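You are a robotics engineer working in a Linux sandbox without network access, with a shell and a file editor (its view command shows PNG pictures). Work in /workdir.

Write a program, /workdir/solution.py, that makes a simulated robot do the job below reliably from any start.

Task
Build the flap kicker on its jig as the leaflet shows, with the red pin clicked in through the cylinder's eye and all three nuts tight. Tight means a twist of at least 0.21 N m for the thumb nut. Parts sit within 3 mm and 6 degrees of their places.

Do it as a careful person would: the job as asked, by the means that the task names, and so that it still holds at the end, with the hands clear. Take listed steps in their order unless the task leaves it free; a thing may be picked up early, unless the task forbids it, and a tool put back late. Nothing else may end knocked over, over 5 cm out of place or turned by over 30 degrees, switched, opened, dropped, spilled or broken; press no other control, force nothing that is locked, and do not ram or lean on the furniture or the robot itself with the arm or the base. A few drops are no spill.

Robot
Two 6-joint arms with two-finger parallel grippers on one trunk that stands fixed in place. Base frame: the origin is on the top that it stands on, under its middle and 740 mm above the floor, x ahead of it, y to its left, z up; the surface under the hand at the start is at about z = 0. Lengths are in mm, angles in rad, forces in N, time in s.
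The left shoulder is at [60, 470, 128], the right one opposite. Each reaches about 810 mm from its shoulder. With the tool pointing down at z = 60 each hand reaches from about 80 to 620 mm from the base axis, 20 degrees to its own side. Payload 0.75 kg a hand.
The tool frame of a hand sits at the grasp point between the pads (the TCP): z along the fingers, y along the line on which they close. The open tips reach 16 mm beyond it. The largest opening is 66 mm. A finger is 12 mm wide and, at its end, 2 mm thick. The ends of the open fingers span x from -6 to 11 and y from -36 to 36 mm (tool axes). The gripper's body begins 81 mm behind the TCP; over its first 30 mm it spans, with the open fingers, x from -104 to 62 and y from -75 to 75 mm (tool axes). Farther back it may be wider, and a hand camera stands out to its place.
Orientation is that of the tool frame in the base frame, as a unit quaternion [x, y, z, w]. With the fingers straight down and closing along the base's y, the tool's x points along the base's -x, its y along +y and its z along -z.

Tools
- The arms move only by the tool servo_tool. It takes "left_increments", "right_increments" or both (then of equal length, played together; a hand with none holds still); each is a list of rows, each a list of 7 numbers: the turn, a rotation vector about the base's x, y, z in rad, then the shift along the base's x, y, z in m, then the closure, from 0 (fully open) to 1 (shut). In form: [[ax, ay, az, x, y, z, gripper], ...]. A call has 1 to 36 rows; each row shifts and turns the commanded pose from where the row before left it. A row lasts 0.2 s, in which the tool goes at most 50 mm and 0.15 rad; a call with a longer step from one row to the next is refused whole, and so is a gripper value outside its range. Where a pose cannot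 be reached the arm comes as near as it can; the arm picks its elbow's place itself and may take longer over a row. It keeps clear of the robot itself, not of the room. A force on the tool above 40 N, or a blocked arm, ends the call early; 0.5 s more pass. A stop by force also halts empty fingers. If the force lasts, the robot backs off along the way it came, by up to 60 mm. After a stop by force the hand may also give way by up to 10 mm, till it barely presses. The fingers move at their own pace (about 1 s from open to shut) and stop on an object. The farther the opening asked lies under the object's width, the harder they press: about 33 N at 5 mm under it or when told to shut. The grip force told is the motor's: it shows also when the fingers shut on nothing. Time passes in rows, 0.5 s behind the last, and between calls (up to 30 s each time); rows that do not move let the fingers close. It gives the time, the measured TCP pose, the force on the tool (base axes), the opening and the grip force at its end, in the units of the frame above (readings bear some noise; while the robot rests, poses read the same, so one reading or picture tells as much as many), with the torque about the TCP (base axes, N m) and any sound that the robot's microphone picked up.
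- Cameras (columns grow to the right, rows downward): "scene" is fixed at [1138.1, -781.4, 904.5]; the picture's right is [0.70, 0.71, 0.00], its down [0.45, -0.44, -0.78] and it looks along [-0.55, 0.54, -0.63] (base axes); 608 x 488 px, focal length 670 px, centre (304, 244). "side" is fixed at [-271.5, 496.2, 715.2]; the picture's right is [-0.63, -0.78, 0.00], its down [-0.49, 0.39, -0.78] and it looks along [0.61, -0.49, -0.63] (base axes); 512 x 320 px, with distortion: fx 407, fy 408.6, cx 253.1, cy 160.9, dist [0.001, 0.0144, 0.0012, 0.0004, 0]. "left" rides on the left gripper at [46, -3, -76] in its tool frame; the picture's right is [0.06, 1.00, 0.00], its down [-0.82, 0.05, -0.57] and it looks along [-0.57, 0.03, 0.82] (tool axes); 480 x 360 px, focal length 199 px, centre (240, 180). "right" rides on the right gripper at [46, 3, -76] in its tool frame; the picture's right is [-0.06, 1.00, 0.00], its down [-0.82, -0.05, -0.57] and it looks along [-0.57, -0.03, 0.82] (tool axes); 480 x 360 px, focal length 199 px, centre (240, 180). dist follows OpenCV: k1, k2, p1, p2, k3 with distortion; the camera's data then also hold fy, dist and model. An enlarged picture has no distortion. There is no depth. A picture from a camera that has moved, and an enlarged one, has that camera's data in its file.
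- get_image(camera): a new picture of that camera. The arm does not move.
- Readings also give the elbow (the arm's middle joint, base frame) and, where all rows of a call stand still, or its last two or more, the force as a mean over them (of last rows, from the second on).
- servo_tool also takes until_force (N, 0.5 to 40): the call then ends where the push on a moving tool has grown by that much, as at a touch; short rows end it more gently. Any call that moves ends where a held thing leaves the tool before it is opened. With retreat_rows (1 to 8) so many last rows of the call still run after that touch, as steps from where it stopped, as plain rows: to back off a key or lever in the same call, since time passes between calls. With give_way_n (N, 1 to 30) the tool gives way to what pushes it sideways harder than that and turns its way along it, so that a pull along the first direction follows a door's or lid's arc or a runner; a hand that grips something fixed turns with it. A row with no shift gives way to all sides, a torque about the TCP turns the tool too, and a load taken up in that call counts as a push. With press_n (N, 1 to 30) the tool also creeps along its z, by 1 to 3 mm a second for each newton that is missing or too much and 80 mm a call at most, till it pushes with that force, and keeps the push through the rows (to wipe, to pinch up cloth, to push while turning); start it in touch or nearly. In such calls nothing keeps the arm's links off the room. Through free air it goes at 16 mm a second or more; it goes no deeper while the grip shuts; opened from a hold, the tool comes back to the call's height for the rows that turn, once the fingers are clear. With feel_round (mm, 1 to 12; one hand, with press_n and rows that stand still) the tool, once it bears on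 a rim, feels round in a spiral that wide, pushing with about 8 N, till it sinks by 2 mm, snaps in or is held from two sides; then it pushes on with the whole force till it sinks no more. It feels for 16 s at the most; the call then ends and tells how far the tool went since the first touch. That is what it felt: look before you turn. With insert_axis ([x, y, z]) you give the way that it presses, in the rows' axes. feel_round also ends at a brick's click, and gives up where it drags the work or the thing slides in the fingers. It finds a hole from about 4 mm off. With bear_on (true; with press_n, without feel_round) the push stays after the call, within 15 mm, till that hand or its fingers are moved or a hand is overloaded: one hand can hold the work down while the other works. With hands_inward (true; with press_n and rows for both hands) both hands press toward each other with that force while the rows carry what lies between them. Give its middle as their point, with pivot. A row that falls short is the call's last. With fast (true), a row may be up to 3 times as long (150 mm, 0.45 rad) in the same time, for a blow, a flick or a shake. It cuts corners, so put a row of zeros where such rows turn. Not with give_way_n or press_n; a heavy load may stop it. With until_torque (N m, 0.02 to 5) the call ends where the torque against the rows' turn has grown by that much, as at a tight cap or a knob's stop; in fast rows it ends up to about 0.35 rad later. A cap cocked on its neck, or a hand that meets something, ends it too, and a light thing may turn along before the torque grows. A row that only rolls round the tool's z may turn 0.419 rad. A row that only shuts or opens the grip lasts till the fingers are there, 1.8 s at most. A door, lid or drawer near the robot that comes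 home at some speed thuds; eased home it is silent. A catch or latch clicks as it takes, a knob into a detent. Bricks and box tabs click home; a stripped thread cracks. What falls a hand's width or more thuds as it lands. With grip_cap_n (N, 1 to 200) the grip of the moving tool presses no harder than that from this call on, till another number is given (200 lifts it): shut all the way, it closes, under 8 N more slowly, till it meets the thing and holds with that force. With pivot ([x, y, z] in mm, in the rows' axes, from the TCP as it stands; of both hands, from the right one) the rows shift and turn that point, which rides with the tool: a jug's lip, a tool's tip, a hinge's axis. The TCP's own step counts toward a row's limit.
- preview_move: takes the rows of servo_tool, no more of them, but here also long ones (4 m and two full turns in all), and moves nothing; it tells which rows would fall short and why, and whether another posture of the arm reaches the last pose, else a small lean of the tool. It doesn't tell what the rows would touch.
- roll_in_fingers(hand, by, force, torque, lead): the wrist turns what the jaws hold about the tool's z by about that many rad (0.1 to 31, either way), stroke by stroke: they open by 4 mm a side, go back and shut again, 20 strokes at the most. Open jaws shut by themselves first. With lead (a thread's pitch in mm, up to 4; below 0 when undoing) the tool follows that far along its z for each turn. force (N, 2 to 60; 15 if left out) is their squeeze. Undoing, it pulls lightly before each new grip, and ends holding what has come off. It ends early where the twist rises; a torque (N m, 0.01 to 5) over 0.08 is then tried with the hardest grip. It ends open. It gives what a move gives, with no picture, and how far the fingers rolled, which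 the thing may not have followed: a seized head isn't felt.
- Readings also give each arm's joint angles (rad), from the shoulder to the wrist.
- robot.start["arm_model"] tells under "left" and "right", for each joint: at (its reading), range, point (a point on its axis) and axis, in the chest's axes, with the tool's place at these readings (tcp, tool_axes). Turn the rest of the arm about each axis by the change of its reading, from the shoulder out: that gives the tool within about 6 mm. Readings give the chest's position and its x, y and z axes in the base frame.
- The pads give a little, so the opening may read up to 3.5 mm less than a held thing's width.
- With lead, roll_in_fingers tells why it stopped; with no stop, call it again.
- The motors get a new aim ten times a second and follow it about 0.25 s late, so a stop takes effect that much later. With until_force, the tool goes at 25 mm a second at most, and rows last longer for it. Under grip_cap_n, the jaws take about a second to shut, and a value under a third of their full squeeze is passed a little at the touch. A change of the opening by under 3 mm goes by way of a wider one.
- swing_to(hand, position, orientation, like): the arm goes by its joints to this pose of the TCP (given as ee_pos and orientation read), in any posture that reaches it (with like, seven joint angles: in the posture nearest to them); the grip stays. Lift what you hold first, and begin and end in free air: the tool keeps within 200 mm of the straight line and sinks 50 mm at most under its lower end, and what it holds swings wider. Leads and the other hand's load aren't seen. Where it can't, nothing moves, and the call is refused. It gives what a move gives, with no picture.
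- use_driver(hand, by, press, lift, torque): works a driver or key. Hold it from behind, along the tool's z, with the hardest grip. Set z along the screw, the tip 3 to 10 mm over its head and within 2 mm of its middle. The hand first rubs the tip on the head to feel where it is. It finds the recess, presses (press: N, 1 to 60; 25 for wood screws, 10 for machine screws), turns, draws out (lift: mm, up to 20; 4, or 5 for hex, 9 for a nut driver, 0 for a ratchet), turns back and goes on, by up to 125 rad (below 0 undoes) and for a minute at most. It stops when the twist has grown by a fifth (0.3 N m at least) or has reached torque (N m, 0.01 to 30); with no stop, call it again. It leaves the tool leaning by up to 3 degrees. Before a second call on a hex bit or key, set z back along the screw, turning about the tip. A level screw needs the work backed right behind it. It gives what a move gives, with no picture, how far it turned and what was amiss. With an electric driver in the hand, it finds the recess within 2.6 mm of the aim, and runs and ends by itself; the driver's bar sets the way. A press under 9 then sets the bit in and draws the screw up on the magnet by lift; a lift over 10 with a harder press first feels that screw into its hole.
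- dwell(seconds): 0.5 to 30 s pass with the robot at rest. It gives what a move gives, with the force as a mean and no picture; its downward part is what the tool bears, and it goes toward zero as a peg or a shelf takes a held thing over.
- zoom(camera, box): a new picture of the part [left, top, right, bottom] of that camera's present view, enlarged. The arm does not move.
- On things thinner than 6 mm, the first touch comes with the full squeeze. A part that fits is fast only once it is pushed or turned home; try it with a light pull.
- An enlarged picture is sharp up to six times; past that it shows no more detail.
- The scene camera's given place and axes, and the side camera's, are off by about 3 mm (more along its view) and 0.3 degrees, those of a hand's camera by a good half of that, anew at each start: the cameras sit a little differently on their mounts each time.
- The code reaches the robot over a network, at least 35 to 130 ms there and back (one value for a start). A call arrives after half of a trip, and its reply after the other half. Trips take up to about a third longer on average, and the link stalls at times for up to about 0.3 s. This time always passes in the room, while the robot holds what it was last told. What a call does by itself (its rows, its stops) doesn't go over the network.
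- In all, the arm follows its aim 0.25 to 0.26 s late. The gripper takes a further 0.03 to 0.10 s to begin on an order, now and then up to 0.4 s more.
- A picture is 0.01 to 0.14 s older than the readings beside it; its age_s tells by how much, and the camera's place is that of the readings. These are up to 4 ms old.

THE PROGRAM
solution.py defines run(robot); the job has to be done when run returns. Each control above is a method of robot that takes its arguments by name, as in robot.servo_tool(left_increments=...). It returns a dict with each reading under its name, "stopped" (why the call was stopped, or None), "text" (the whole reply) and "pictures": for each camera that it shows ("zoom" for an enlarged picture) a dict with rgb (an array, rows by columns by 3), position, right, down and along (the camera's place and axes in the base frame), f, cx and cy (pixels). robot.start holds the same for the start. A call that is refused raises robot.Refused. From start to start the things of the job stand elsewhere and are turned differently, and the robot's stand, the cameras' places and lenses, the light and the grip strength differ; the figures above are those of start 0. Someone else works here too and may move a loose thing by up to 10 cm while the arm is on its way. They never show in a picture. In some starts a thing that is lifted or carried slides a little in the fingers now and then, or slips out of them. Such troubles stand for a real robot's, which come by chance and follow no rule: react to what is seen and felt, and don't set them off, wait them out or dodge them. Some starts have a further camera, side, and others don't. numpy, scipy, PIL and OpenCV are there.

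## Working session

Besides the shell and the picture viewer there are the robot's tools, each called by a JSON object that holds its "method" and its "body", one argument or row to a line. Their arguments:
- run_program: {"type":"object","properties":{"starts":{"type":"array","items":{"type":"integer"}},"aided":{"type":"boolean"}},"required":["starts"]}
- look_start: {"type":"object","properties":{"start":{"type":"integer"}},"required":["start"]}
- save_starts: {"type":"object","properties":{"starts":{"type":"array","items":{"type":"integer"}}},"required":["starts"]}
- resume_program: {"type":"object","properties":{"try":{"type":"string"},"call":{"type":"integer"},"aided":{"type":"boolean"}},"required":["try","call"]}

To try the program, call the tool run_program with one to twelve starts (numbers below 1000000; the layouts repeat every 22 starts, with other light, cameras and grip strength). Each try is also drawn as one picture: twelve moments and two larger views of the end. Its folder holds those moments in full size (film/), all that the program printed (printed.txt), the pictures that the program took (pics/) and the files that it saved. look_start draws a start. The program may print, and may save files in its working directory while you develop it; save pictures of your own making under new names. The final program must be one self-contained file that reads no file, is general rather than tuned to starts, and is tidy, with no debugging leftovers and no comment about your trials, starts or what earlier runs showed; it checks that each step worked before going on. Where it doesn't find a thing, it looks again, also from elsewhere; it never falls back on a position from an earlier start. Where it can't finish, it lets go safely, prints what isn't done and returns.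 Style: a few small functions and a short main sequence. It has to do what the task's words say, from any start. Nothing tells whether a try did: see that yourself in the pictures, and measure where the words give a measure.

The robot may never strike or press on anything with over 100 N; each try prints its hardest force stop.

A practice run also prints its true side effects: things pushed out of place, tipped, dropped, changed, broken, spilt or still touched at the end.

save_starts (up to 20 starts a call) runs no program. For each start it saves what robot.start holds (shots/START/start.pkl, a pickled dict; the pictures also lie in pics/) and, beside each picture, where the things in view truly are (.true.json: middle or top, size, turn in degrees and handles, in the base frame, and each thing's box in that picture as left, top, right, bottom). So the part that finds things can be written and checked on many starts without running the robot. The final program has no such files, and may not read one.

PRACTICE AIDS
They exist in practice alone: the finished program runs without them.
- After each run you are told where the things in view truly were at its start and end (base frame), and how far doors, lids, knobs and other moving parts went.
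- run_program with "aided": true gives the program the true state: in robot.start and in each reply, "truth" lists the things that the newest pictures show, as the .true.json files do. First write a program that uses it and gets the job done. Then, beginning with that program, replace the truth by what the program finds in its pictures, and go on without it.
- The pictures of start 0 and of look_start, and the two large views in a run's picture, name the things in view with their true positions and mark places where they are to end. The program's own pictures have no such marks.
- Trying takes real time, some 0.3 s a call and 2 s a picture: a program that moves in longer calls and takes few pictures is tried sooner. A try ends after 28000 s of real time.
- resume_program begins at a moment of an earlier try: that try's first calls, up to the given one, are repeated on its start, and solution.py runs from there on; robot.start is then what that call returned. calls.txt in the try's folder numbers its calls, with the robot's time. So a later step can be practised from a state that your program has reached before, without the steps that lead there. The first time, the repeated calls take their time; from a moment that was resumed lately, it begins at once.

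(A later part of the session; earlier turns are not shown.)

View /workdir/runs/002_start0/film.png

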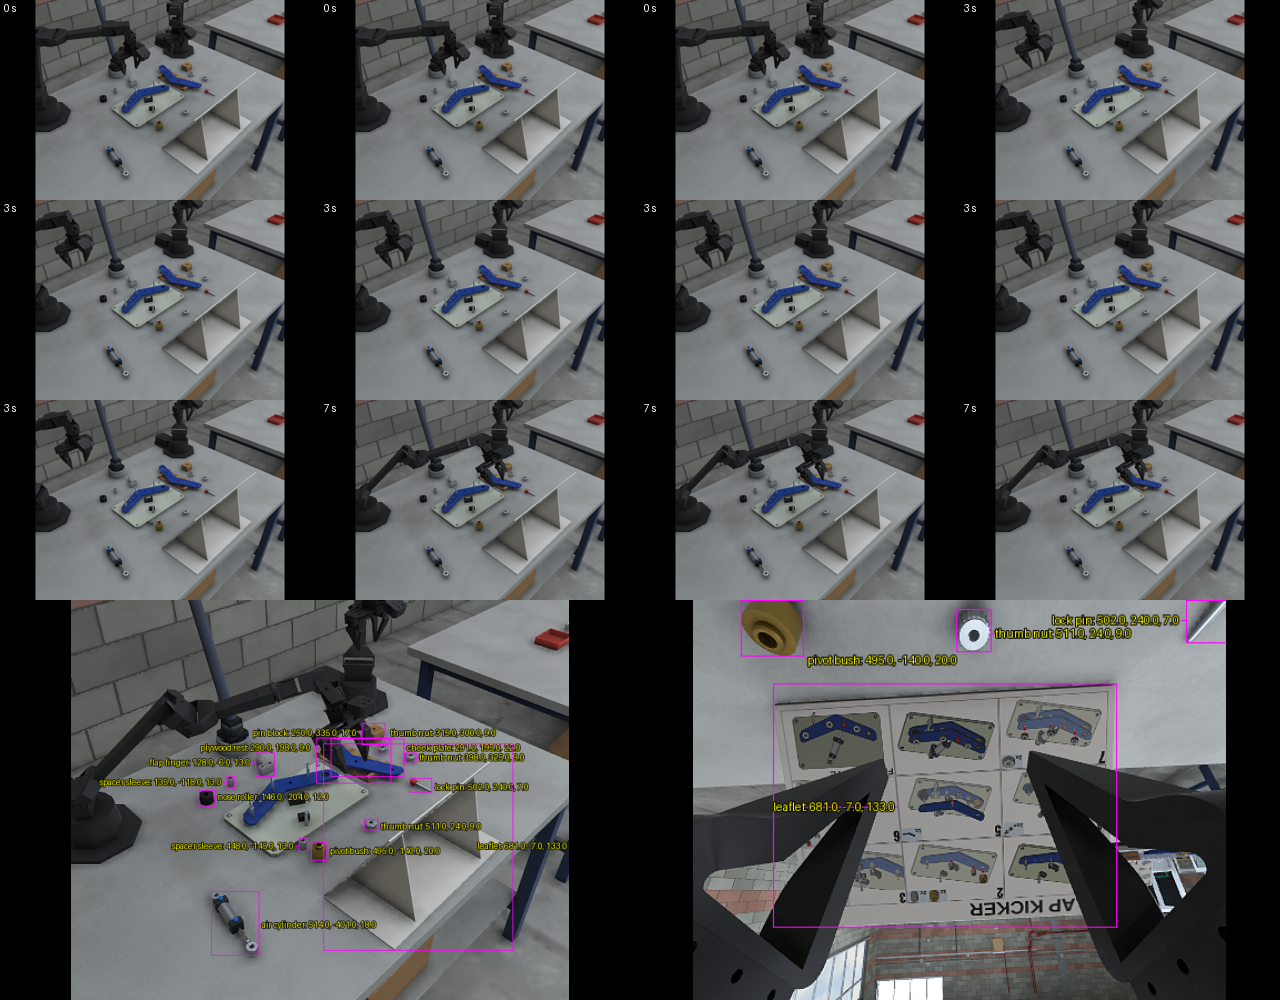

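View /workdir/runs/002_start0/pics/005_zoom.png

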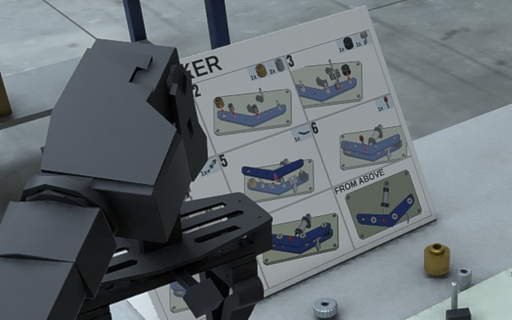

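View /workdir/runs/002_start0/pics/012_zoom.png

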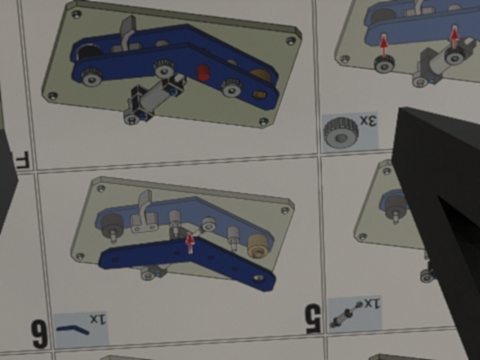

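```bash
cd /workdir; cat > solution.py <<'E'
import numpy as np, cv2, pickle
from scipy.spatial.transform import Rotation as R
def run(robot):
    r=robot.swing_to(hand="left",position=[200,400,300],orientation=[0,1,0,0])
    pics=[]
    for y,z in ((-100,330),(0,330),(90,330)):
        q=(R.from_rotvec([0,-0.95,0])*R.from_quat([0,1,0,0])).as_quat().tolist()
        try:
            r=robot.swing_to(hand="right",position=[530,y,z],orientation=q)
        except robot.Refused as e:
            print(e); continue
        print(r['right_ee_pos'])
        r=robot.get_image(camera="right")
        pics.append(r['pictures']['right'])
        for yy in (0,65,130):
            for x in (150,240):
                r=robot.zoom(camera="right",box=[x,yy,x+96,yy+72])
                pics.append(r['pictures']['zoom'])
    pickle.dump(pics,open('leaf.pkl','wb'))
E
```

```text
(no output)
```

{"method": "run_program", "body": {
  "starts": [0]
}}

```text
start 0: the program ran to its end; ended at 4 s after 11 calls; force stops 0; side effects: none; picture: runs/003_start0/film.png
truly, at the start (base frame, mm): spacer sleeve middle [448.0, -145.0, 13.0], turned 173.0 degrees; spacer sleeve middle [135.0, -118.0, 13.0], turned -51.0 degrees; pivot bush middle [495.0, -140.0, 20.0], turned 172.0 degrees; flap finger middle [128.0, -6.0, 13.0], turned -96.0 degrees; nose roller middle [146.0, -204.0, 12.0], turned 41.0 degrees; air cylinder middle [514.0, -401.0, 18.0], turned 169.0 degrees; cheek plate middle [291.0, 195.0, 22.0], turned 4.0 degrees; lock pin middle [502.0, 240.0, 7.0], turned -80.0 degrees; thumb nut middle [511.0, 24.0, 9.0], turned 174.0 degrees; thumb nut middle [398.0, 325.0, 9.0], turned -69.0 degrees; thumb nut middle [315.0, 300.0, 9.0], turned -60.0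 degrees; plywood rest middle [290.0, 198.0, 9.0], turned -86.0 degrees; pin block middle [250.0, 335.0, 17.0], turned -90.0 degrees; leaflet middle [681.0, -7.0, 133.0], turned -89.0 degrees
truly, at the end (base frame, mm): spacer sleeve middle [448.0, -145.0, 13.0], turned 173.0 degrees; spacer sleeve middle [135.0, -118.0, 13.0], turned -51.0 degrees; pivot bush middle [495.0, -140.0, 20.0], turned 172.0 degrees; flap finger middle [128.0, -6.0, 13.0], turned -96.0 degrees; nose roller middle [146.0, -204.0, 12.0], turned 41.0 degrees; air cylinder middle [514.0, -401.0, 18.0], turned 169.0 degrees; cheek plate middle [291.0, 195.0, 22.0], turned 4.0 degrees; lock pin middle [502.0, 240.0, 7.0], turned -80.0 degrees; thumb nut middle [511.0, 24.0, 9.0], turned 174.0 degrees; thumb nut middle [398.0, 325.0, 9.0], turned -69.0 degrees; thumb nut middle [315.0, 300.0, 9.0], turned -60.0 degrees; leaflet middle [681.0, -7.0, 133.0], turned -89.0 degrees; pin block middle [250.0, 335.0, 17.0], turned -90.0 degrees; plywood rest middle [290.0, 198.0, 9.0], turned -86.0 degrees
[527.6, -97.2, 316.0]
it found no way there; nothing moved
it found no way there; nothing moved
```

```bash
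cd /workdir; ls runs/003_start0 runs/003_start0/*/ . ; python3 - <<'E'
import cv2,glob,numpy as np
fs=sorted(glob.glob('/workdir/runs/003_start0/pics/*zoom.png'))
ims=[cv2.imread(f) for f in fs]
m=np.vstack([np.hstack(ims[i:i+2]) for i in (0,2,4)])
a=cv2.imread(sorted(glob.glob('/workdir/runs/003_start0/pics/*right.png'))[-1])
m=np.hstack([m,np.vstack([a,a*0,a*0])])
cv2.imwrite('/tmp/a.png',m[::-1,::-1])
E
```

```text
.:
pics
runs
shots
solution.py
start0

runs/003_start0:
calls.txt
film
film.png
leaf.pkl
pics
printed.txt
solution.py

runs/003_start0/film/:
00_0s.png
01_0s.png
02_0s.png
03_0s.png
04_0s.png
05_0s.png
06_4s.png
07_4s.png
08_4s.png
09_4s.png
10_4s.png
11_4s.png

runs/003_start0/pics/:
000_left.json
000_left.png
000_right.json
000_right.png
000_scene.json
000_scene.png
000_side.json
000_side.png
003_right.json
003_right.png
004_zoom.json
004_zoom.png
005_zoom.json
005_zoom.png
006_zoom.json
006_zoom.png
007_zoom.json
007_zoom.png
008_zoom.json
008_zoom.png
009_zoom.json
009_zoom.png
```

View /tmp/a.png

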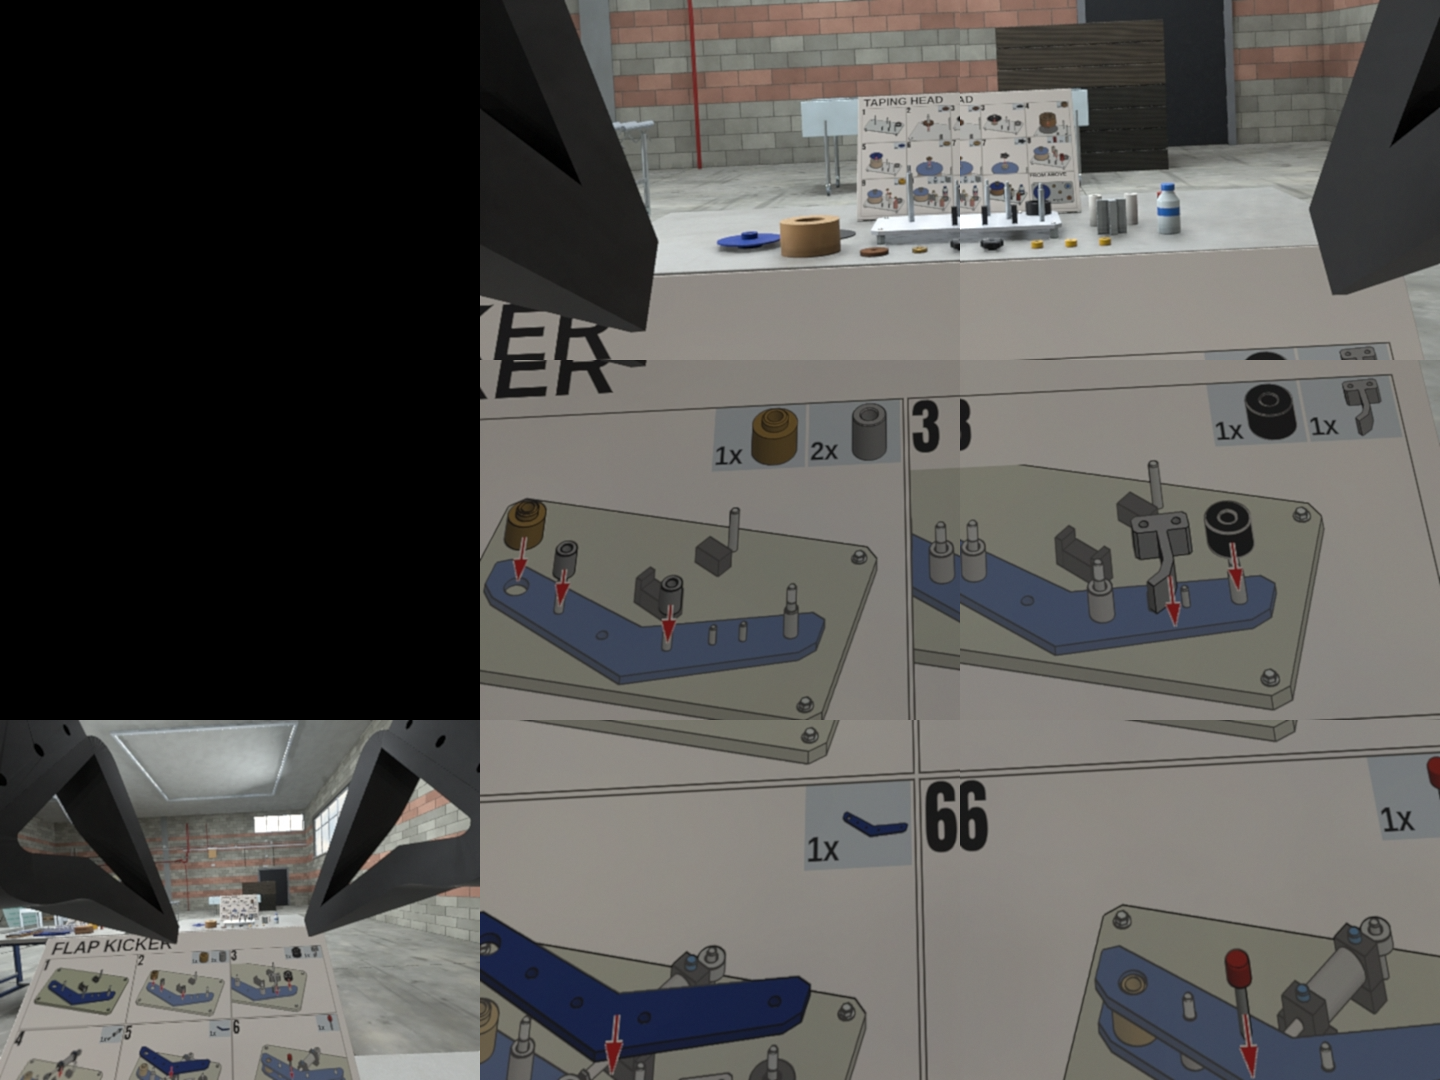

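```bash
cd /workdir; cat > solution.py <<'E'
import numpy as np, cv2, pickle
from scipy.spatial.transform import Rotation as R
def run(robot):
    r=robot.swing_to(hand="left",position=[200,400,300],orientation=[0,1,0,0])
    pics=[]
    q=(R.from_rotvec([0,-0.75,0])*R.from_quat([0,1,0,0])).as_quat().tolist()
    r=robot.swing_to(hand="right",position=[490,-30,290],orientation=q)
    robot.dwell(seconds=2)
    print(r['right_ee_pos'])
    r=robot.get_image(camera="right")
    pics.append(r['pictures']['right'])
    for yy in (0,55,110):
        for x in (110,185,260,335):
            r=robot.zoom(camera="right",box=[x,yy,x+80,yy+60])
            pics.append(r['pictures']['zoom'])
    pickle.dump(pics,open('leaf.pkl','wb'))
E
```

```text
(no output)
```

{"method": "run_program", "body": {
  "starts": [0]
}}

```text
start 0: the program crashed; ended at 2 s after 2 calls; force stops 0; side effects: none; picture: runs/004_start0/film.png
truly, at the start (base frame, mm): spacer sleeve middle [448.0, -145.0, 13.0], turned 173.0 degrees; spacer sleeve middle [135.0, -118.0, 13.0], turned -51.0 degrees; pivot bush middle [495.0, -140.0, 20.0], turned 172.0 degrees; flap finger middle [128.0, -6.0, 13.0], turned -96.0 degrees; nose roller middle [146.0, -204.0, 12.0], turned 41.0 degrees; air cylinder middle [514.0, -401.0, 18.0], turned 169.0 degrees; cheek plate middle [291.0, 195.0, 22.0], turned 4.0 degrees; lock pin middle [502.0, 240.0, 7.0], turned -80.0 degrees; thumb nut middle [511.0, 24.0, 9.0], turned 174.0 degrees; thumb nut middle [398.0, 325.0, 9.0], turned -69.0 degrees; thumb nut middle [315.0, 300.0, 9.0], turned -60.0 degrees; plywood rest middle [290.0, 198.0, 9.0], turned -86.0 degrees; pin block middle [250.0, 335.0, 17.0], turned -90.0 degrees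; leaflet middle [681.0, -7.0, 133.0], turned -89.0 degrees
truly, at the end (base frame, mm): spacer sleeve middle [448.0, -145.0, 13.0], turned 173.0 degrees; spacer sleeve middle [135.0, -118.0, 13.0], turned -51.0 degrees; pivot bush middle [495.0, -140.0, 20.0], turned 172.0 degrees; flap finger middle [128.0, -6.0, 13.0], turned -96.0 degrees; nose roller middle [146.0, -204.0, 12.0], turned 41.0 degrees; air cylinder middle [514.0, -401.0, 18.0], turned 169.0 degrees; cheek plate middle [291.0, 195.0, 22.0], turned 4.0 degrees; lock pin middle [502.0, 240.0, 7.0], turned -80.0 degrees; thumb nut middle [511.0, 24.0, 9.0], turned 174.0 degrees; thumb nut middle [398.0, 325.0, 9.0], turned -69.0 degrees; thumb nut middle [315.0, 300.0, 9.0], turned -60.0 degrees; pin block middle [250.0, 335.0, 17.0], turned -90.0 degrees; plywood rest middle [290.0, 198.0, 9.0], turned -86.0 degrees; leaflet middle [681.0, -7.0, 133.0], turned -89.0 degrees
Traceback (most recent call last):
  File "solution.py", line 7, in run
    r=robot.swing_to(hand="right",position=[490,-30,290],orientation=q)
Refused: it found no way there; nothing moved
```

```bash
cd /workdir; python3 - <<'E'
import cv2,pickle,numpy as np
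P=pickle.load(open('runs/004_start0/leaf.pkl','rb'))
b=P[0]
S=6
M=cv2.resize(b['rgb'],None,fx=S,fy=S)
def K(p): return np.array([[p['f'],0,p['cx']],[0,p['f'],p['cy']],[0,0,1]])
def Rm(p): return np.array([p['right'],p['down'],p['along']])
for p in P[1:]:
    print({k:v for k,v in p.items() if k!='rgb'})
    H=np.diag([S,S,1])@K(b)@Rm(b)@Rm(p).T@np.linalg.inv(K(p))
    w=cv2.warpPerspective(p['rgb'],H,M.shape[1::-1]); m=cv2.warpPerspective(np.ones(p['rgb'].shape[:2],np.uint8),H,M.shape[1::-1])
    m=cv2.erode(m,np.ones((5,5)))
    M[m>0]=w[m>0]
M=M[:1200,500:2700][::-1,::-1,::-1]
cv2.imwrite('/tmp/a.png',np.clip(M*1.5,0,255).astype(np.uint8))
E
```

```text
Traceback (most recent call last):
  File "<stdin>", line 2, in <module>
FileNotFoundError: [Errno 2] No such file or directory: 'runs/004_start0/leaf.pkl'
```

View /tmp/a.png

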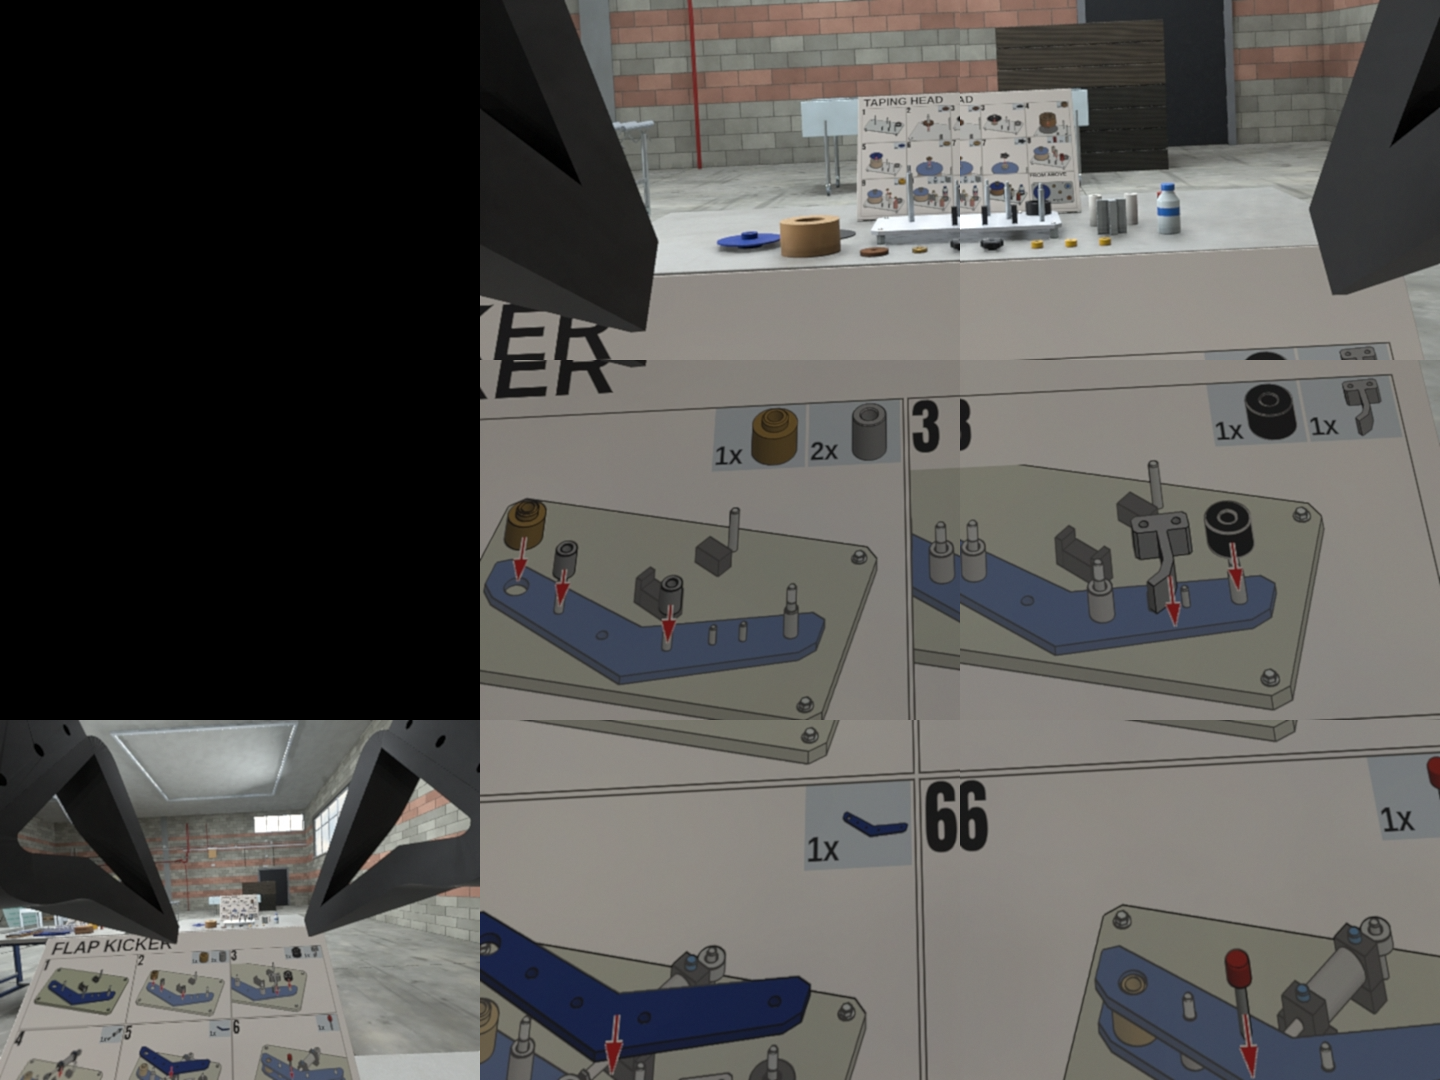

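```bash
cd /workdir; sed -i 's/position=\[490,-30,290\]/position=[480,-70,270]/; s/-0.75,0/-0.8,0/; s/for x in (110,185,260,335)/for x in (135,210,285,360)/' solution.py
cat > /tmp/mos.py <<'E'
import cv2,pickle,numpy as np,sys
P=pickle.load(open(sys.argv[1],'rb'))
b=P[0]
S=6
M=cv2.resize(b['rgb'],None,fx=S,fy=S)
def K(p): return np.array([[p['f'],0,p['cx']],[0,p['f'],p['cy']],[0,0,1]])
def Rm(p): return np.array([p['right'],p['down'],p['along']])
for p in P[1:]:
    H=np.diag([S,S,1])@K(b)@Rm(b)@Rm(p).T@np.linalg.inv(K(p))
    w=cv2.warpPerspective(p['rgb'],H,M.shape[1::-1]); m=cv2.warpPerspective(np.ones(p['rgb'].shape[:2],np.uint8),H,M.shape[1::-1])
    m=cv2.erode(m,np.ones((5,5)))
    M[m>0]=w[m>0]
print({k:v for k,v in p.items() if k!='rgb'})
M=M[:1200,700:2800][::-1,::-1,::-1]
cv2.imwrite('/tmp/a.png',np.clip(M*1.5,0,255).astype(np.uint8))
E
```

```text
(no output)
```

{"method": "run_program", "body": {
  "starts": [0]
}}

```text
start 0: the program ran to its end; ended at 7 s after 16 calls; force stops 0; side effects: none; picture: runs/005_start0/film.png
truly, at the start (base frame, mm): spacer sleeve middle [448.0, -145.0, 13.0], turned 173.0 degrees; spacer sleeve middle [135.0, -118.0, 13.0], turned -51.0 degrees; pivot bush middle [495.0, -140.0, 20.0], turned 172.0 degrees; flap finger middle [128.0, -6.0, 13.0], turned -96.0 degrees; nose roller middle [146.0, -204.0, 12.0], turned 41.0 degrees; air cylinder middle [514.0, -401.0, 18.0], turned 169.0 degrees; cheek plate middle [291.0, 195.0, 22.0], turned 4.0 degrees; lock pin middle [502.0, 240.0, 7.0], turned -80.0 degrees; thumb nut middle [511.0, 24.0, 9.0], turned 174.0 degrees; thumb nut middle [398.0, 325.0, 9.0], turned -69.0 degrees; thumb nut middle [315.0, 300.0, 9.0], turned -60.0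 degrees; plywood rest middle [290.0, 198.0, 9.0], turned -86.0 degrees; pin block middle [250.0, 335.0, 17.0], turned -90.0 degrees; leaflet middle [681.0, -7.0, 133.0], turned -89.0 degrees
truly, at the end (base frame, mm): spacer sleeve middle [448.0, -145.0, 13.0], turned 173.0 degrees; spacer sleeve middle [135.0, -118.0, 13.0], turned -51.0 degrees; pivot bush middle [495.0, -140.0, 20.0], turned 172.0 degrees; flap finger middle [128.0, -6.0, 13.0], turned -96.0 degrees; nose roller middle [146.0, -204.0, 12.0], turned 41.0 degrees; air cylinder middle [514.0, -401.0, 18.0], turned 169.0 degrees; cheek plate middle [291.0, 195.0, 22.0], turned 4.0 degrees; lock pin middle [502.0, 240.0, 7.0], turned -80.0 degrees; thumb nut middle [511.0, 24.0, 9.0], turned 174.0 degrees; thumb nut middle [398.0, 325.0, 9.0], turned -69.0 degrees; thumb nut middle [315.0, 300.0, 9.0], turned -60.0 degrees; leaflet middle [681.0, -7.0, 133.0], turned -89.0 degrees; pin block middle [250.0, 335.0, 17.0], turned -90.0 degrees; plywood rest middle [290.0, 198.0, 9.0], turned -86.0 degrees
[480.3, -72.4, 256.6]
```

```bash
cd /workdir; python3 /tmp/mos.py runs/005_start0/leaf.pkl
```

```text
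{'position': array([393.4, -69.5, 278.3]), 'right': array([0.0444, 0.9988, 0.0217]), 'down': array([ 0.1738, -0.0291,  0.9843]), 'along': array([ 0.9837, -0.0398, -0.1749]), 'f': 1191.6, 'cx': -720.0, 'cy': 420.0, 'age_s': 0.033}
```

View /tmp/a.png

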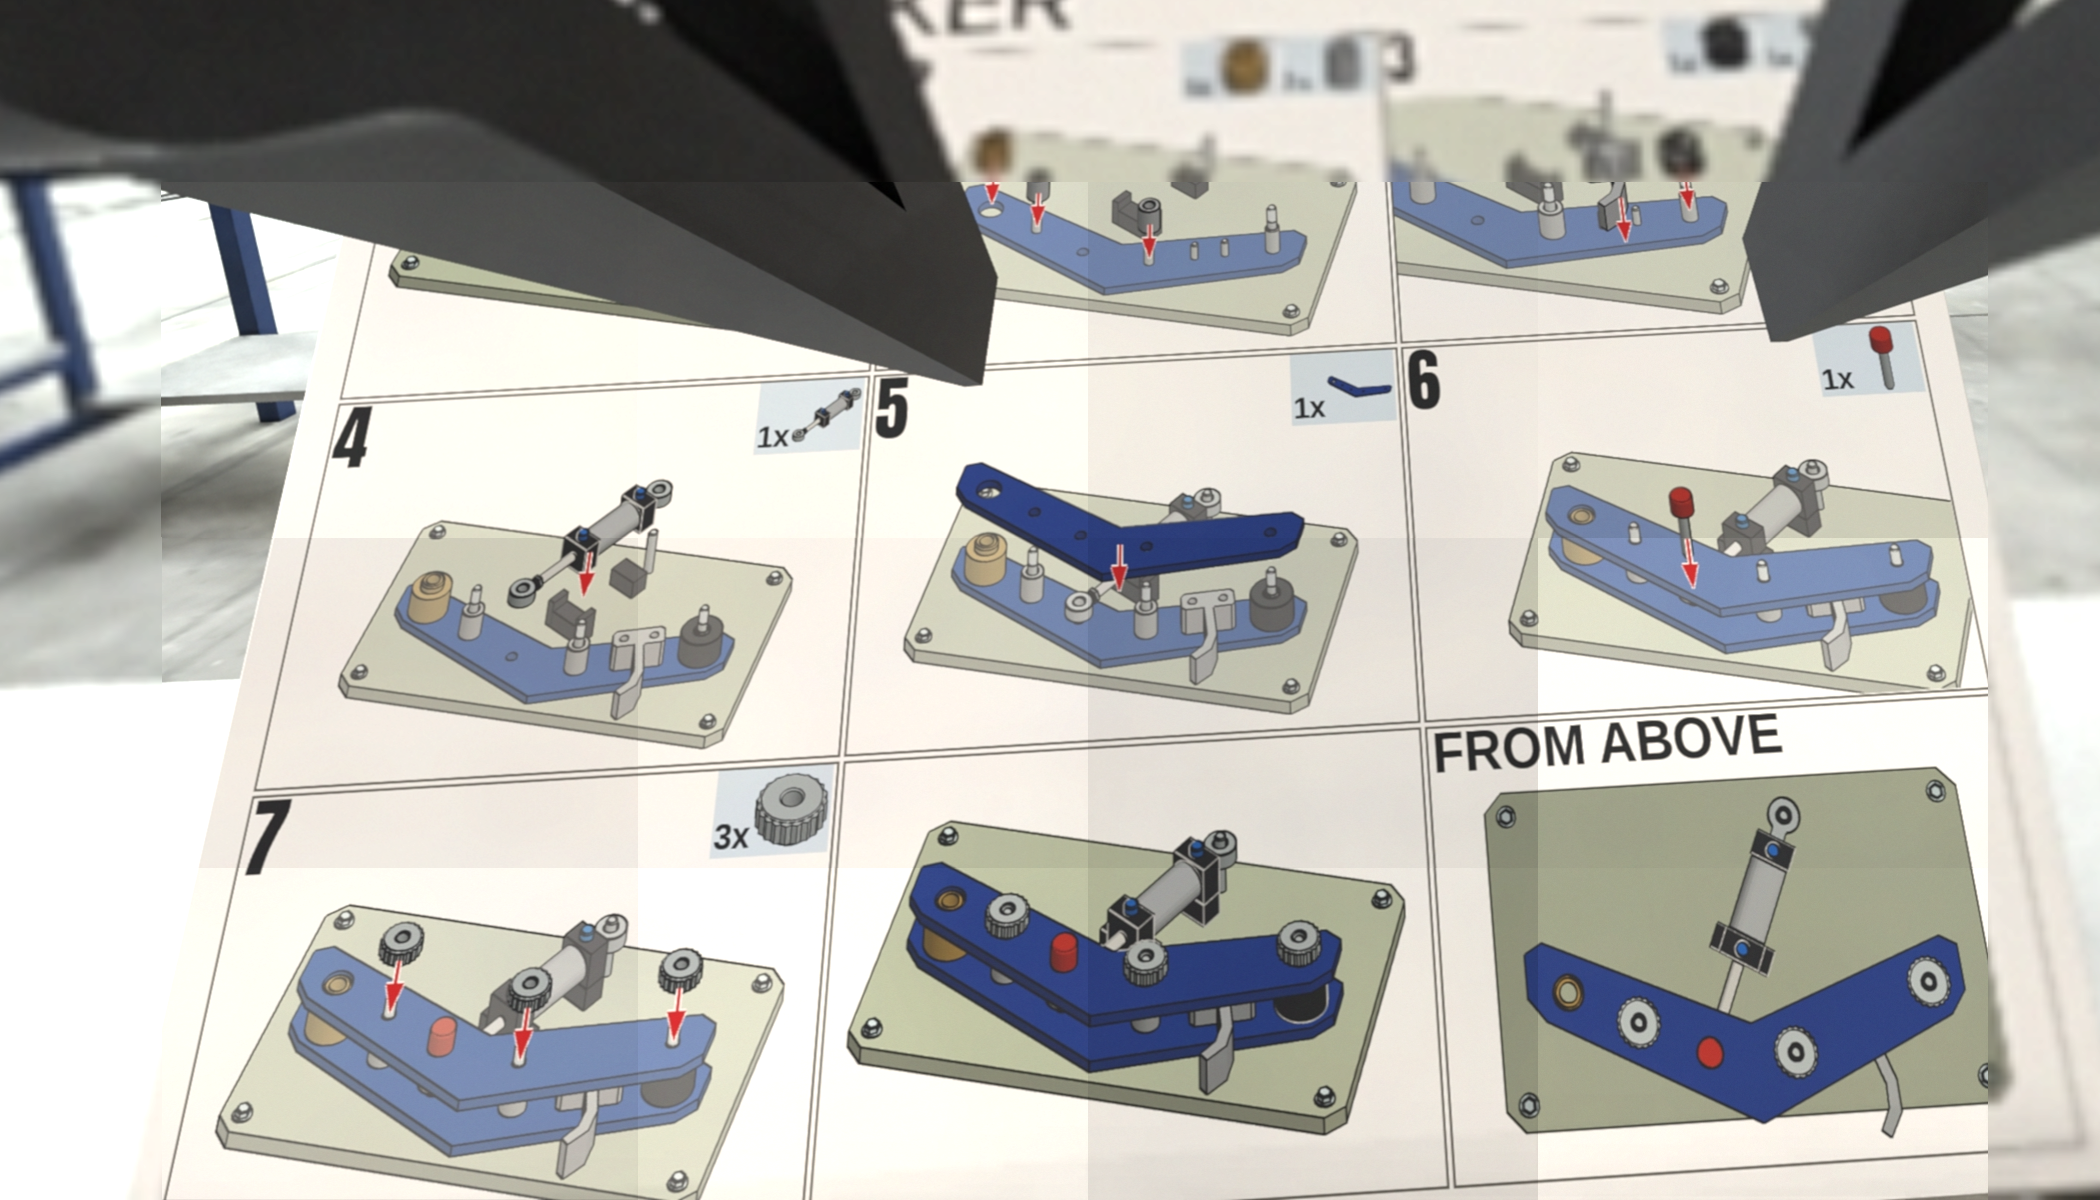

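```bash
mkdir -p /workdir/dev; cd /workdir; cp /tmp/a.png dev/leaflet_mosaic.png
cat > solution.py <<'E'
import numpy as np, cv2, pickle
from scipy.spatial.transform import Rotation as R
DOWN=R.from_quat([0,1,0,0])
def run(robot):
    log=[]
    print(robot.start.get('truth'))
    r=robot.swing_to(hand="left",position=[200,400,300],orientation=[0,1,0,0])
    def pose(r,h='right'): return np.array(r[h+'_ee_pos']),R.from_quat(r[h+'_orientation'])
    def rows(dp,dr,n,g=0): return [[*(np.array(dr)/n),*(np.array(dp)/n/1000),g] for _ in range(n)]
    def show(tag,r):
        p,q=pose(r); print(tag,r['t'],p,np.round(np.degrees((q*DOWN.inv()).as_rotvec()),2),r['right_contact_force'],r['right_joint angles'],r['stopped'])
    r=robot.swing_to(hand="right",position=[300,-100,150],orientation=[0,1,0,0]); show('swing',r)
    r=robot.dwell(seconds=1); show('dwell',r)
    r=robot.servo_tool(right_increments=rows([0,0,0],[0,0,0],2)); show('zero',r); print(r['text'],list(r['pictures']))
    r=robot.servo_tool(right_increments=rows([0,0,0],[0,0,0],2)); show('zero',r)
    for d in ([1,0,0],)*4+([-1,0,0],)*6+([0,1,0],)*5+([0,-1,0],)*6+([0,0,1],)*8+([0,0,-1],)*10+([20,0,0],[-20,0,0],[0,20,0],[0,-20,0],[0,0,20],[0,0,-20]):
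        r=robot.servo_tool(right_increments=rows(d,[0,0,0],1)); show(d,r)
    r=robot.dwell(seconds=2); show('dwell',r)
    print(robot.preview_move(right_increments=rows([200,200,0],[0,0,0],5))['text'])
E
```

```text
(no output)
```

{"method": "run_program", "body": {
  "starts": [0],
  "aided": true
}}

```text
start 0: the program ran to its end; ended at 44 s after 52 calls; force stops 0; side effects: none; picture: runs/006_start0/film.png
truly, at the start (base frame, mm): spacer sleeve middle [448.0, -145.0, 13.0], turned 173.0 degrees; spacer sleeve middle [135.0, -118.0, 13.0], turned -51.0 degrees; pivot bush middle [495.0, -140.0, 20.0], turned 172.0 degrees; flap finger middle [128.0, -6.0, 13.0], turned -96.0 degrees; nose roller middle [146.0, -204.0, 12.0], turned 41.0 degrees; air cylinder middle [514.0, -401.0, 18.0], turned 169.0 degrees; cheek plate middle [291.0, 195.0, 22.0], turned 4.0 degrees; lock pin middle [502.0, 240.0, 7.0], turned -80.0 degrees; thumb nut middle [511.0, 24.0, 9.0], turned 174.0 degrees; thumb nut middle [398.0, 325.0, 9.0], turned -69.0 degrees; thumb nut middle [315.0, 300.0, 9.0], turned -60.0 degrees; plywood rest middle [290.0, 198.0, 9.0], turned -86.0 degrees; pin block middle [250.0, 335.0, 17.0], turned -90.0 degrees; leaflet middle [681.0, -7.0, 133.0], turned -89.0 degrees
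truly, at the end (base frame, mm): spacer sleeve middle [448.0, -145.0, 13.0], turned 173.0 degrees; spacer sleeve middle [135.0, -118.0, 13.0], turned -51.0 degrees; pivot bush middle [495.0, -140.0, 20.0], turned 172.0 degrees; flap finger middle [128.0, -6.0, 13.0], turned -96.0 degrees; nose roller middle [146.0, -204.0, 12.0], turned 41.0 degrees; air cylinder middle [514.0, -401.0, 18.0], turned 169.0 degrees; cheek plate middle [291.0, 195.0, 22.0], turned 4.0 degrees; lock pin middle [502.0, 240.0, 7.0], turned -80.0 degrees; thumb nut middle [511.0, 24.0, 9.0], turned 174.0 degrees; thumb nut middle [398.0, 325.0, 9.0], turned -69.0 degrees; thumb nut middle [315.0, 300.0, 9.0], turned -60.0 degrees; pin block middle [250.0, 335.0, 17.0], turned -90.0 degrees; plywood rest middle [290.0, 198.0, 9.0], turned -86.0 degrees; leaflet middle [681.0, -7.0, 133.0], turned -89.0 degrees
 -0.2, -3.7] [1.002, 0.311, 0.0, 1.445, -0.002, 1.431, 1.002] None
[0, 0, 1] 29.0 [ 294.7 -104.1  141.3] [-2.06  1.15 -0.11] [-1.4, -0.5, -4.0] [1.002, 0.311, 0.0, 1.443, -0.002, 1.431, 1.002] None
[0, 0, -1] 29.8 [ 294.8 -104.   141.6] [-2.06  1.15 -0.11] [-0.9, -1.0, -3.0] [1.002, 0.309, 0.0, 1.443, -0.002, 1.431, 1.002] None
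[0, 0, -1] 30.6 [ 294.7 -103.8  141.8] [-1.95  1.15 -0.11] [-1.6, -1.5, -2.5] [1.002, 0.309, 0.0, 1.443, -0.002, 1.429, 1.002] None
[0, 0, -1] 31.3 [ 295.8 -102.7  141.9] [-1.72  1.03 -0.11] [0.3, 1.8, -0.6] [1.0, 0.309, 0.0, 1.443, -0.002, 1.424, 1.002] None
[0, 0, -1] 32.1 [ 296.2 -102.2  142. ] [-1.49  0.92 -0.11] [2.6, 3.8, 0.4] [1.0, 0.309, 0.0, 1.443, -0.002, 1.421, 1.002] None
[0, 0, -1] 32.9 [ 296.3 -102.   142. ] [-1.38  0.8  -0.11] [2.9, 4.7, 0.6] [1.0, 0.309, 0.0, 1.443, -0.002, 1.419, 1.002] None
[0, 0, -1] 33.7 [ 296.5 -101.7  142. ] [-1.26  0.69 -0.11] [1.5, 3.5, 0.5] [1.0, 0.309, 0.0, 1.443, -0.002, 1.415, 1.002] None
[0, 0, -1] 34.4 [ 296.8 -101.5  142. ] [-1.15  0.69 -0.11] [1.2, 4.4, 0.8] [1.0, 0.309, 0.0, 1.443, 0.0, 1.414, 1.002] None
[0, 0, -1] 35.2 [ 296.6 -101.2  141.1] [-1.15  0.57 -0.11] [4.2, 5.4, 1.7] [1.0, 0.309, 0.0, 1.447, 0.0, 1.41, 1.002] None
[0, 0, -1] 36.0 [ 296.6 -101.3  141. ] [-1.15  0.57 -0.11] [2.5, 5.9, 1.7] [1.0, 0.309, 0.0, 1.447, 0.0, 1.41, 1.002] None
[0, 0, -1] 36.8 [ 296.7 -101.5  140.3] [-1.03  0.57 -0.11] [3.3, 4.5, 2.7] [1.0, 0.309, 0.0, 1.45, 0.0, 1.407, 1.002] None
[20, 0, 0] 37.5 [ 315.9 -105.6  140.5] [-1.15  0.8  -0.23] [-4.3, -7.2, -1.9] [0.958, 0.335, 0.0, 1.408, 0.0, 1.422, 0.963] None
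[-20, 0, 0] 38.3 [ 300.4 -102.   135.2] [-1.6   1.03  0.11] [5.8, 8.1, 0.7] [0.993, 0.323, 0.0, 1.443, 0.0, 1.407, 0.99] None
[0, 20, 0] 39.1 [297.6 -86.9 140.4] [-1.26  0.69  0.11] [-5.0, -7.7, -1.8] [1.016, 0.354, 0.0, 1.381, 0.0, 1.433, 1.014] None
[0, -20, 0] 39.9 [ 296.7 -100.1  136.2] [-1.6   0.92 -0.23] [4.7, 8.1, 0.8] [1.002, 0.321, 0.0, 1.445, 0.0, 1.408, 1.004] None
[0, 0, 20] 40.6 [ 294.6 -103.5  150.1] [-2.18  1.26 -0.11] [-0.9, -0.1, -4.7] [1.002, 0.309, 0.0, 1.415, 0.0, 1.463, 1.002] None
[0, 0, -20] 41.4 [ 295.8 -101.8  138.9] [-1.15  0.69 -0.11] [4.2, 5.4, 1.8] [1.002, 0.307, 0.0, 1.454, 0.0, 1.403, 1.002] None
dwell 44.0 [ 295.7 -102.1  138.4] [-1.15  0.69 -0.11] [2.5, 4.4, 1.1] [1.002, 0.307, 0.0, 1.457, 0.0, 1.403, 1.002] None
right hand would fall short: row 3, 4, 5 (row 3: the arm is stretched; short by 43.0 mm and 0.0 rad; no clear posture reaches the last pose from here)
```

```bash
cd /workdir; tail -n +2 runs/006_start0/printed.txt | head -60 | cut -c1-200; head -c 300 runs/006_start0/printed.txt; ls runs/006_start0/pics | head -30
```

```text
swing 3.0 [ 300.5 -101.1  146.9] [-0.34  0.23  0.11] [0.5, 0.2, 2.1] [0.993, 0.302, 0.0, 1.436, 0.0, 1.412, 0.991] None
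dwell 4.5 [ 300.3 -100.9  146. ] [-0.46  0.23  0.11] [0.9, 1.1, 3.1] [0.993, 0.304, 0.0, 1.436, 0.0, 1.41, 0.991] None
zero 5.5 [ 300.2 -101.   145.8] [-0.46  0.23  0.11] [0.6, 0.6, 3.0] [0.993, 0.304, 0.0, 1.438, 0.0, 1.41, 0.991] None
t: 5.5
left_ee_pos: [201.1, 398.4, 298.3]
left_orientation: [0.001, 1.0, 0.002, -0.004]
left_contact_force: [1.1, -2.6, 3.1]
left_mean force: [2.08, -3.07, 3.29]
left_ft_torque: [0.04, -0.09, 0.1]
left_gripper_width: 66.1
left_grasp_force: 0.0
left_joint angles: [0.468, -0.62, 0.0, 1.881, 0.002, 1.89, 0.466]
left_elbow: [-51.0, 527.8, 408.2]
right_ee_pos: [300.2, -101.0, 145.8]
right_orientation: [-0.001, 1.0, -0.004, -0.002]
right_contact_force: [0.6, 0.6, 3.0]
right_mean force: [0.73, 0.66, 2.38]
right_ft_torque: [-0.07, 0.07, 0.07]
right_gripper_width: 65.9
right_grasp_force: 0.1
right_joint angles: [0.993, 0.304, 0.0, 1.438, 0.0, 1.41, 0.991]
right_elbow: [139.6, -348.6, 396.7]
right joints allow a turn about the tool's z of: [1.92, -4.014]
chest position: [-0.0, -0.1, 127.9]
chest axes: [[1.0, 0.0, 0.0], [0.0, 1.0, 0.0], [0.0, 0.0, 1.0]] []
zero 6.5 [ 300.2 -101.   145.6] [-0.46  0.23  0.11] [0.6, 0.2, 3.4] [0.993, 0.304, 0.0, 1.438, 0.0, 1.41, 0.991] None
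[1, 0, 0] 7.3 [ 300.4 -101.2  144.9] [-0.69  0.34  0.11] [-0.5, -1.0, 2.3] [0.993, 0.305, 0.0, 1.438, 0.0, 1.41, 0.991] None
[1, 0, 0] 8.1 [ 300.4 -101.2  143.7] [-0.8   0.46  0.11] [-2.3, -4.0, -0.2] [0.993, 0.309, 0.0, 1.438, 0.0, 1.41, 0.991] None
[1, 0, 0] 8.8 [ 300.4 -101.2  143.5] [-0.8   0.46  0.11] [-1.1, -3.1, 0.5] [0.993, 0.309, 0.0, 1.438, -0.002, 1.41, 0.991] None
[1, 0, 0] 9.6 [ 300.6 -101.3  143.5] [-0.8   0.46  0.11] [-1.5, -0.9, 0.7] [0.993, 0.309, 0.0, 1.438, -0.002, 1.41, 0.991] None
[-1, 0, 0] 10.4 [ 300.7 -101.3  143.4] [-0.8   0.46  0.11] [-0.3, -1.2, 1.2] [0.993, 0.309, 0.0, 1.438, -0.002, 1.41, 0.991] None
[-1, 0, 0] 11.2 [ 300.8 -101.2  143.3] [-0.69  0.34  0.11] [0.7, 1.6, 0.9] [0.993, 0.309, 0.0, 1.438, -0.002, 1.408, 0.991] None
[-1, 0, 0] 11.9 [ 300.8 -101.3  143.2] [-0.8   0.46  0.11] [0.0, -0.5, 0.9] [0.993, 0.309, 0.0, 1.438, -0.002, 1.408, 0.991] None
[-1, 0, 0] 12.7 [ 300.7 -101.   143. ] [-0.69  0.46  0.11] [1.9, 3.1, 2.5] [0.993, 0.309, 0.0, 1.44, -0.002, 1.407, 0.991] None
[-1, 0, 0] 13.5 [ 300.6 -101.1  142.9] [-0.69  0.46  0.  ] [2.5, 2.7, 2.0] [0.993, 0.309, 0.0, 1.44, -0.002, 1.407, 0.993] None
[-1, 0, 0] 14.3 [ 299.9 -100.8  142.7] [-0.8   0.34 -0.11] [3.5, 3.2, 2.8] [0.995, 0.309, 0.0, 1.44, -0.002, 1.407, 0.997] None
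[0, 1, 0] 15.1 [ 299.1 -100.9  142.7] [-0.92  0.46 -0.11] [-0.9, -1.7, -1.1] [0.997, 0.309, 0.0, 1.44, -0.002, 1.41, 0.998] None
[0, 1, 0] 15.8 [ 298.9 -100.8  142.7] [-0.92  0.46 -0.11] [-0.6, -1.5, 0.4] [0.997, 0.309, 0.0, 1.44, -0.002, 1.41, 0.998] None
[0, 1, 0] 16.6 [ 297.8 -100.3  142.5] [-0.92  0.46 -0.11] [-2.2, -5.3, -0.7] [1.0, 0.309, 0.0, 1.44, -0.002, 1.41, 1.002] None
[0, 1, 0] 17.4 [296.9 -99.6 141. ] [-1.15  0.57 -0.11] [-3.4, -6.9, -2.8] [1.002, 0.312, 0.0, 1.44, -0.002, 1.41, 1.004] None
[0, 1, 0] 18.2 [296.8 -99.6 141.1] [-1.15  0.57 -0.11] [-3.9, -7.8, -2.1] [1.002, 0.314, 0.0, 1.44, -0.002, 1.412, 1.004] None
[0, -1, 0] 18.9 [296.8 -99.5 141.2] [-1.15  0.57 -0.11] [-3.0, -4.7, -1.3] [1.002, 0.314, 0.0, 1.438, -0.002, 1.412, 1.004] None
[0, -1, 0] 19.7 [296.9 -99.4 141.3] [-1.15  0.57 -0.11] [-0.9, -1.8, -0.1] [1.002, 0.314, 0.0, 1.438, -0.002, 1.412, 1.004] None
[0, -1, 0] 20.5 [296.9 -99.3 141.2] [-1.15  0.57 -0.11] [1.8, 2.0, 1.1] [1.002, 0.314, 0.0, 1.438, -0.002, 1.412, 1.004] None
[0, -1, 0] 21.3 [296.9 -99.4 141.2] [-1.15  0.57 -0.11] [-0.1, 1.0, 0.0] [1.002, 0.314, 0.0, 1.438, -0.002, 1.412, 1.004] None
[0, -1, 0] 22.0 [296.9 -99.4 140.8] [-1.15  0.57 -0.11] [3.0, 5.4, 1.6] [1.002, 0.314, 0.0, 1.44, -0.002, 1.41, 1.004] None
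[0, -1, 0] 22.8 [ 296.4 -100.7  139.4] [-1.26  0.69 -0.11] [4.1, 7.0, 0.7] [1.002, 0.314, 0.0, 1.445, -0.002, 1.408, 1.004] None
[0, 0, 1] 23.6 [ 296.4 -100.8  139.4] [-1.26  0.69 -0.11] [3.5, 5.9, 0.8] [1.002, 0.312, 0.0, 1.445, -0.002, 1.408, 1.004] None
[0, 0, 1] 24.4 [ 296.2 -101.2  139.4] [-1.38  0.8  -0.11] [2.5, 5.6, -0.4] [1.002, 0.312, 0.0, 1.445, -0.002, 1.412, 1.004] None
[0, 0, 1] 25.1 [ 296.1 -101.5  139.5] [-1.49  0.8  -0.11] [3.7, 6.3, -0.3] [1.002, 0.312, 0.0, 1.445, -0.002, 1.414, 1.004] None
[0, 0, 1] 25.9 [ 295.9 -101.7  140.3] [-1.49  0.92 -0.11] [3.5, 7.3, -0.4] [1.002, 0.311, 0.0, 1.447, -0.002, 1.415, 1.002] None
[0, 0, 1] 26.7 [ 295.6 -102.2  140.5] [-1.6   0.92 -0.11] [2.1, 4.2, -1.6] [1.002, 0.311, 0.0, 1.447, -0.002, 1.419, 1.002] None
[0, 0, 1] 27.5 [ 295.2 -103.2  140.7] [-1.95  1.15 -0.11] [0.0, 1.3, -3.4] [1.002, 0.311, 0.0, 1.445, -0.002, 1.422, 1.002] None
[0, 0, 1] 28.2 [ 294.6 -104.2  141.1] [-2.18  1.26 -0.11] [-0.4, -0.2, -3.7] [1.002, 0.311, 0.0, 1.445, -0.002, 1.431, 1.002] None
[0, 0, 1] 29.0 [ 294.7 -104.1  141.3] [-2.06  1.15 -0.11] [-1.4, -0.5, -4.0] [1.002, 0.311, 0.0, 1.443, -0.002, 1.431, 1.002] None
[0, 0, -1] 29.8 [ 294.8 -104.   141.6] [-2.06  1.15 -0.11] [-0.9, -1.0, -3.0] [1.002, 0.309, 0.0, 1.443, -0.002, 1.431, 1.002] None
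[0, 0, -1] 30.6 [ 294.7 -103.8  141.8] [-1.95  1.15 -0.11] [-1.6, -1.5, -2.5] [1.002, 0.309, 0.0, 1.443, -0.002, 1.429, 1.002] None
[0, 0, -1] 31.3 [ 295.8 -102.7  141.9] [-1.72  1.03 -0.11] [0.3, 1.8, -0.6] [1.0, 0.309, 0.0, 1.443, -0.002, 1.424, 1.002] None
[0, 0, -1] 32.1 [ 296.2 -102.2  142. ] [-1.49  0.92 -0.11] [2.6, 3.8, 0.4] [1.0, 0.309, 0.0, 1.443, -0.002, 1.421, 1.002] None
[0, 0, -1] 32.9 [ 296.3 -102.   142. ] [-1.38  0.8  -0.11] [2.9, 4.7, 0.6] [1.0, 0.309, 0.0, 1.443, -0.002, 1.419, 1.002] None
[{'name': 'spacer sleeve', 'centre': [448.0, -145.0, 13.0], 'size': [19.0, 18.0, 26.0], 'yaw': 173.0, 'tilt': 0, 'foot_top_z': [0.0, 26.0]}, {'name': 'spacer sleeve', 'centre': [135.0, -118.0, 13.0], 'size': [19.0, 18.0, 26.0], 'yaw': -51.0, 'tilt': 0, 'foot_top_z': [0.0, 26.0]}, {'name': 'pivot bus000_left.json
000_left.png
000_right.json
000_right.png
000_scene.json
000_scene.png
000_side.json
000_side.png
```

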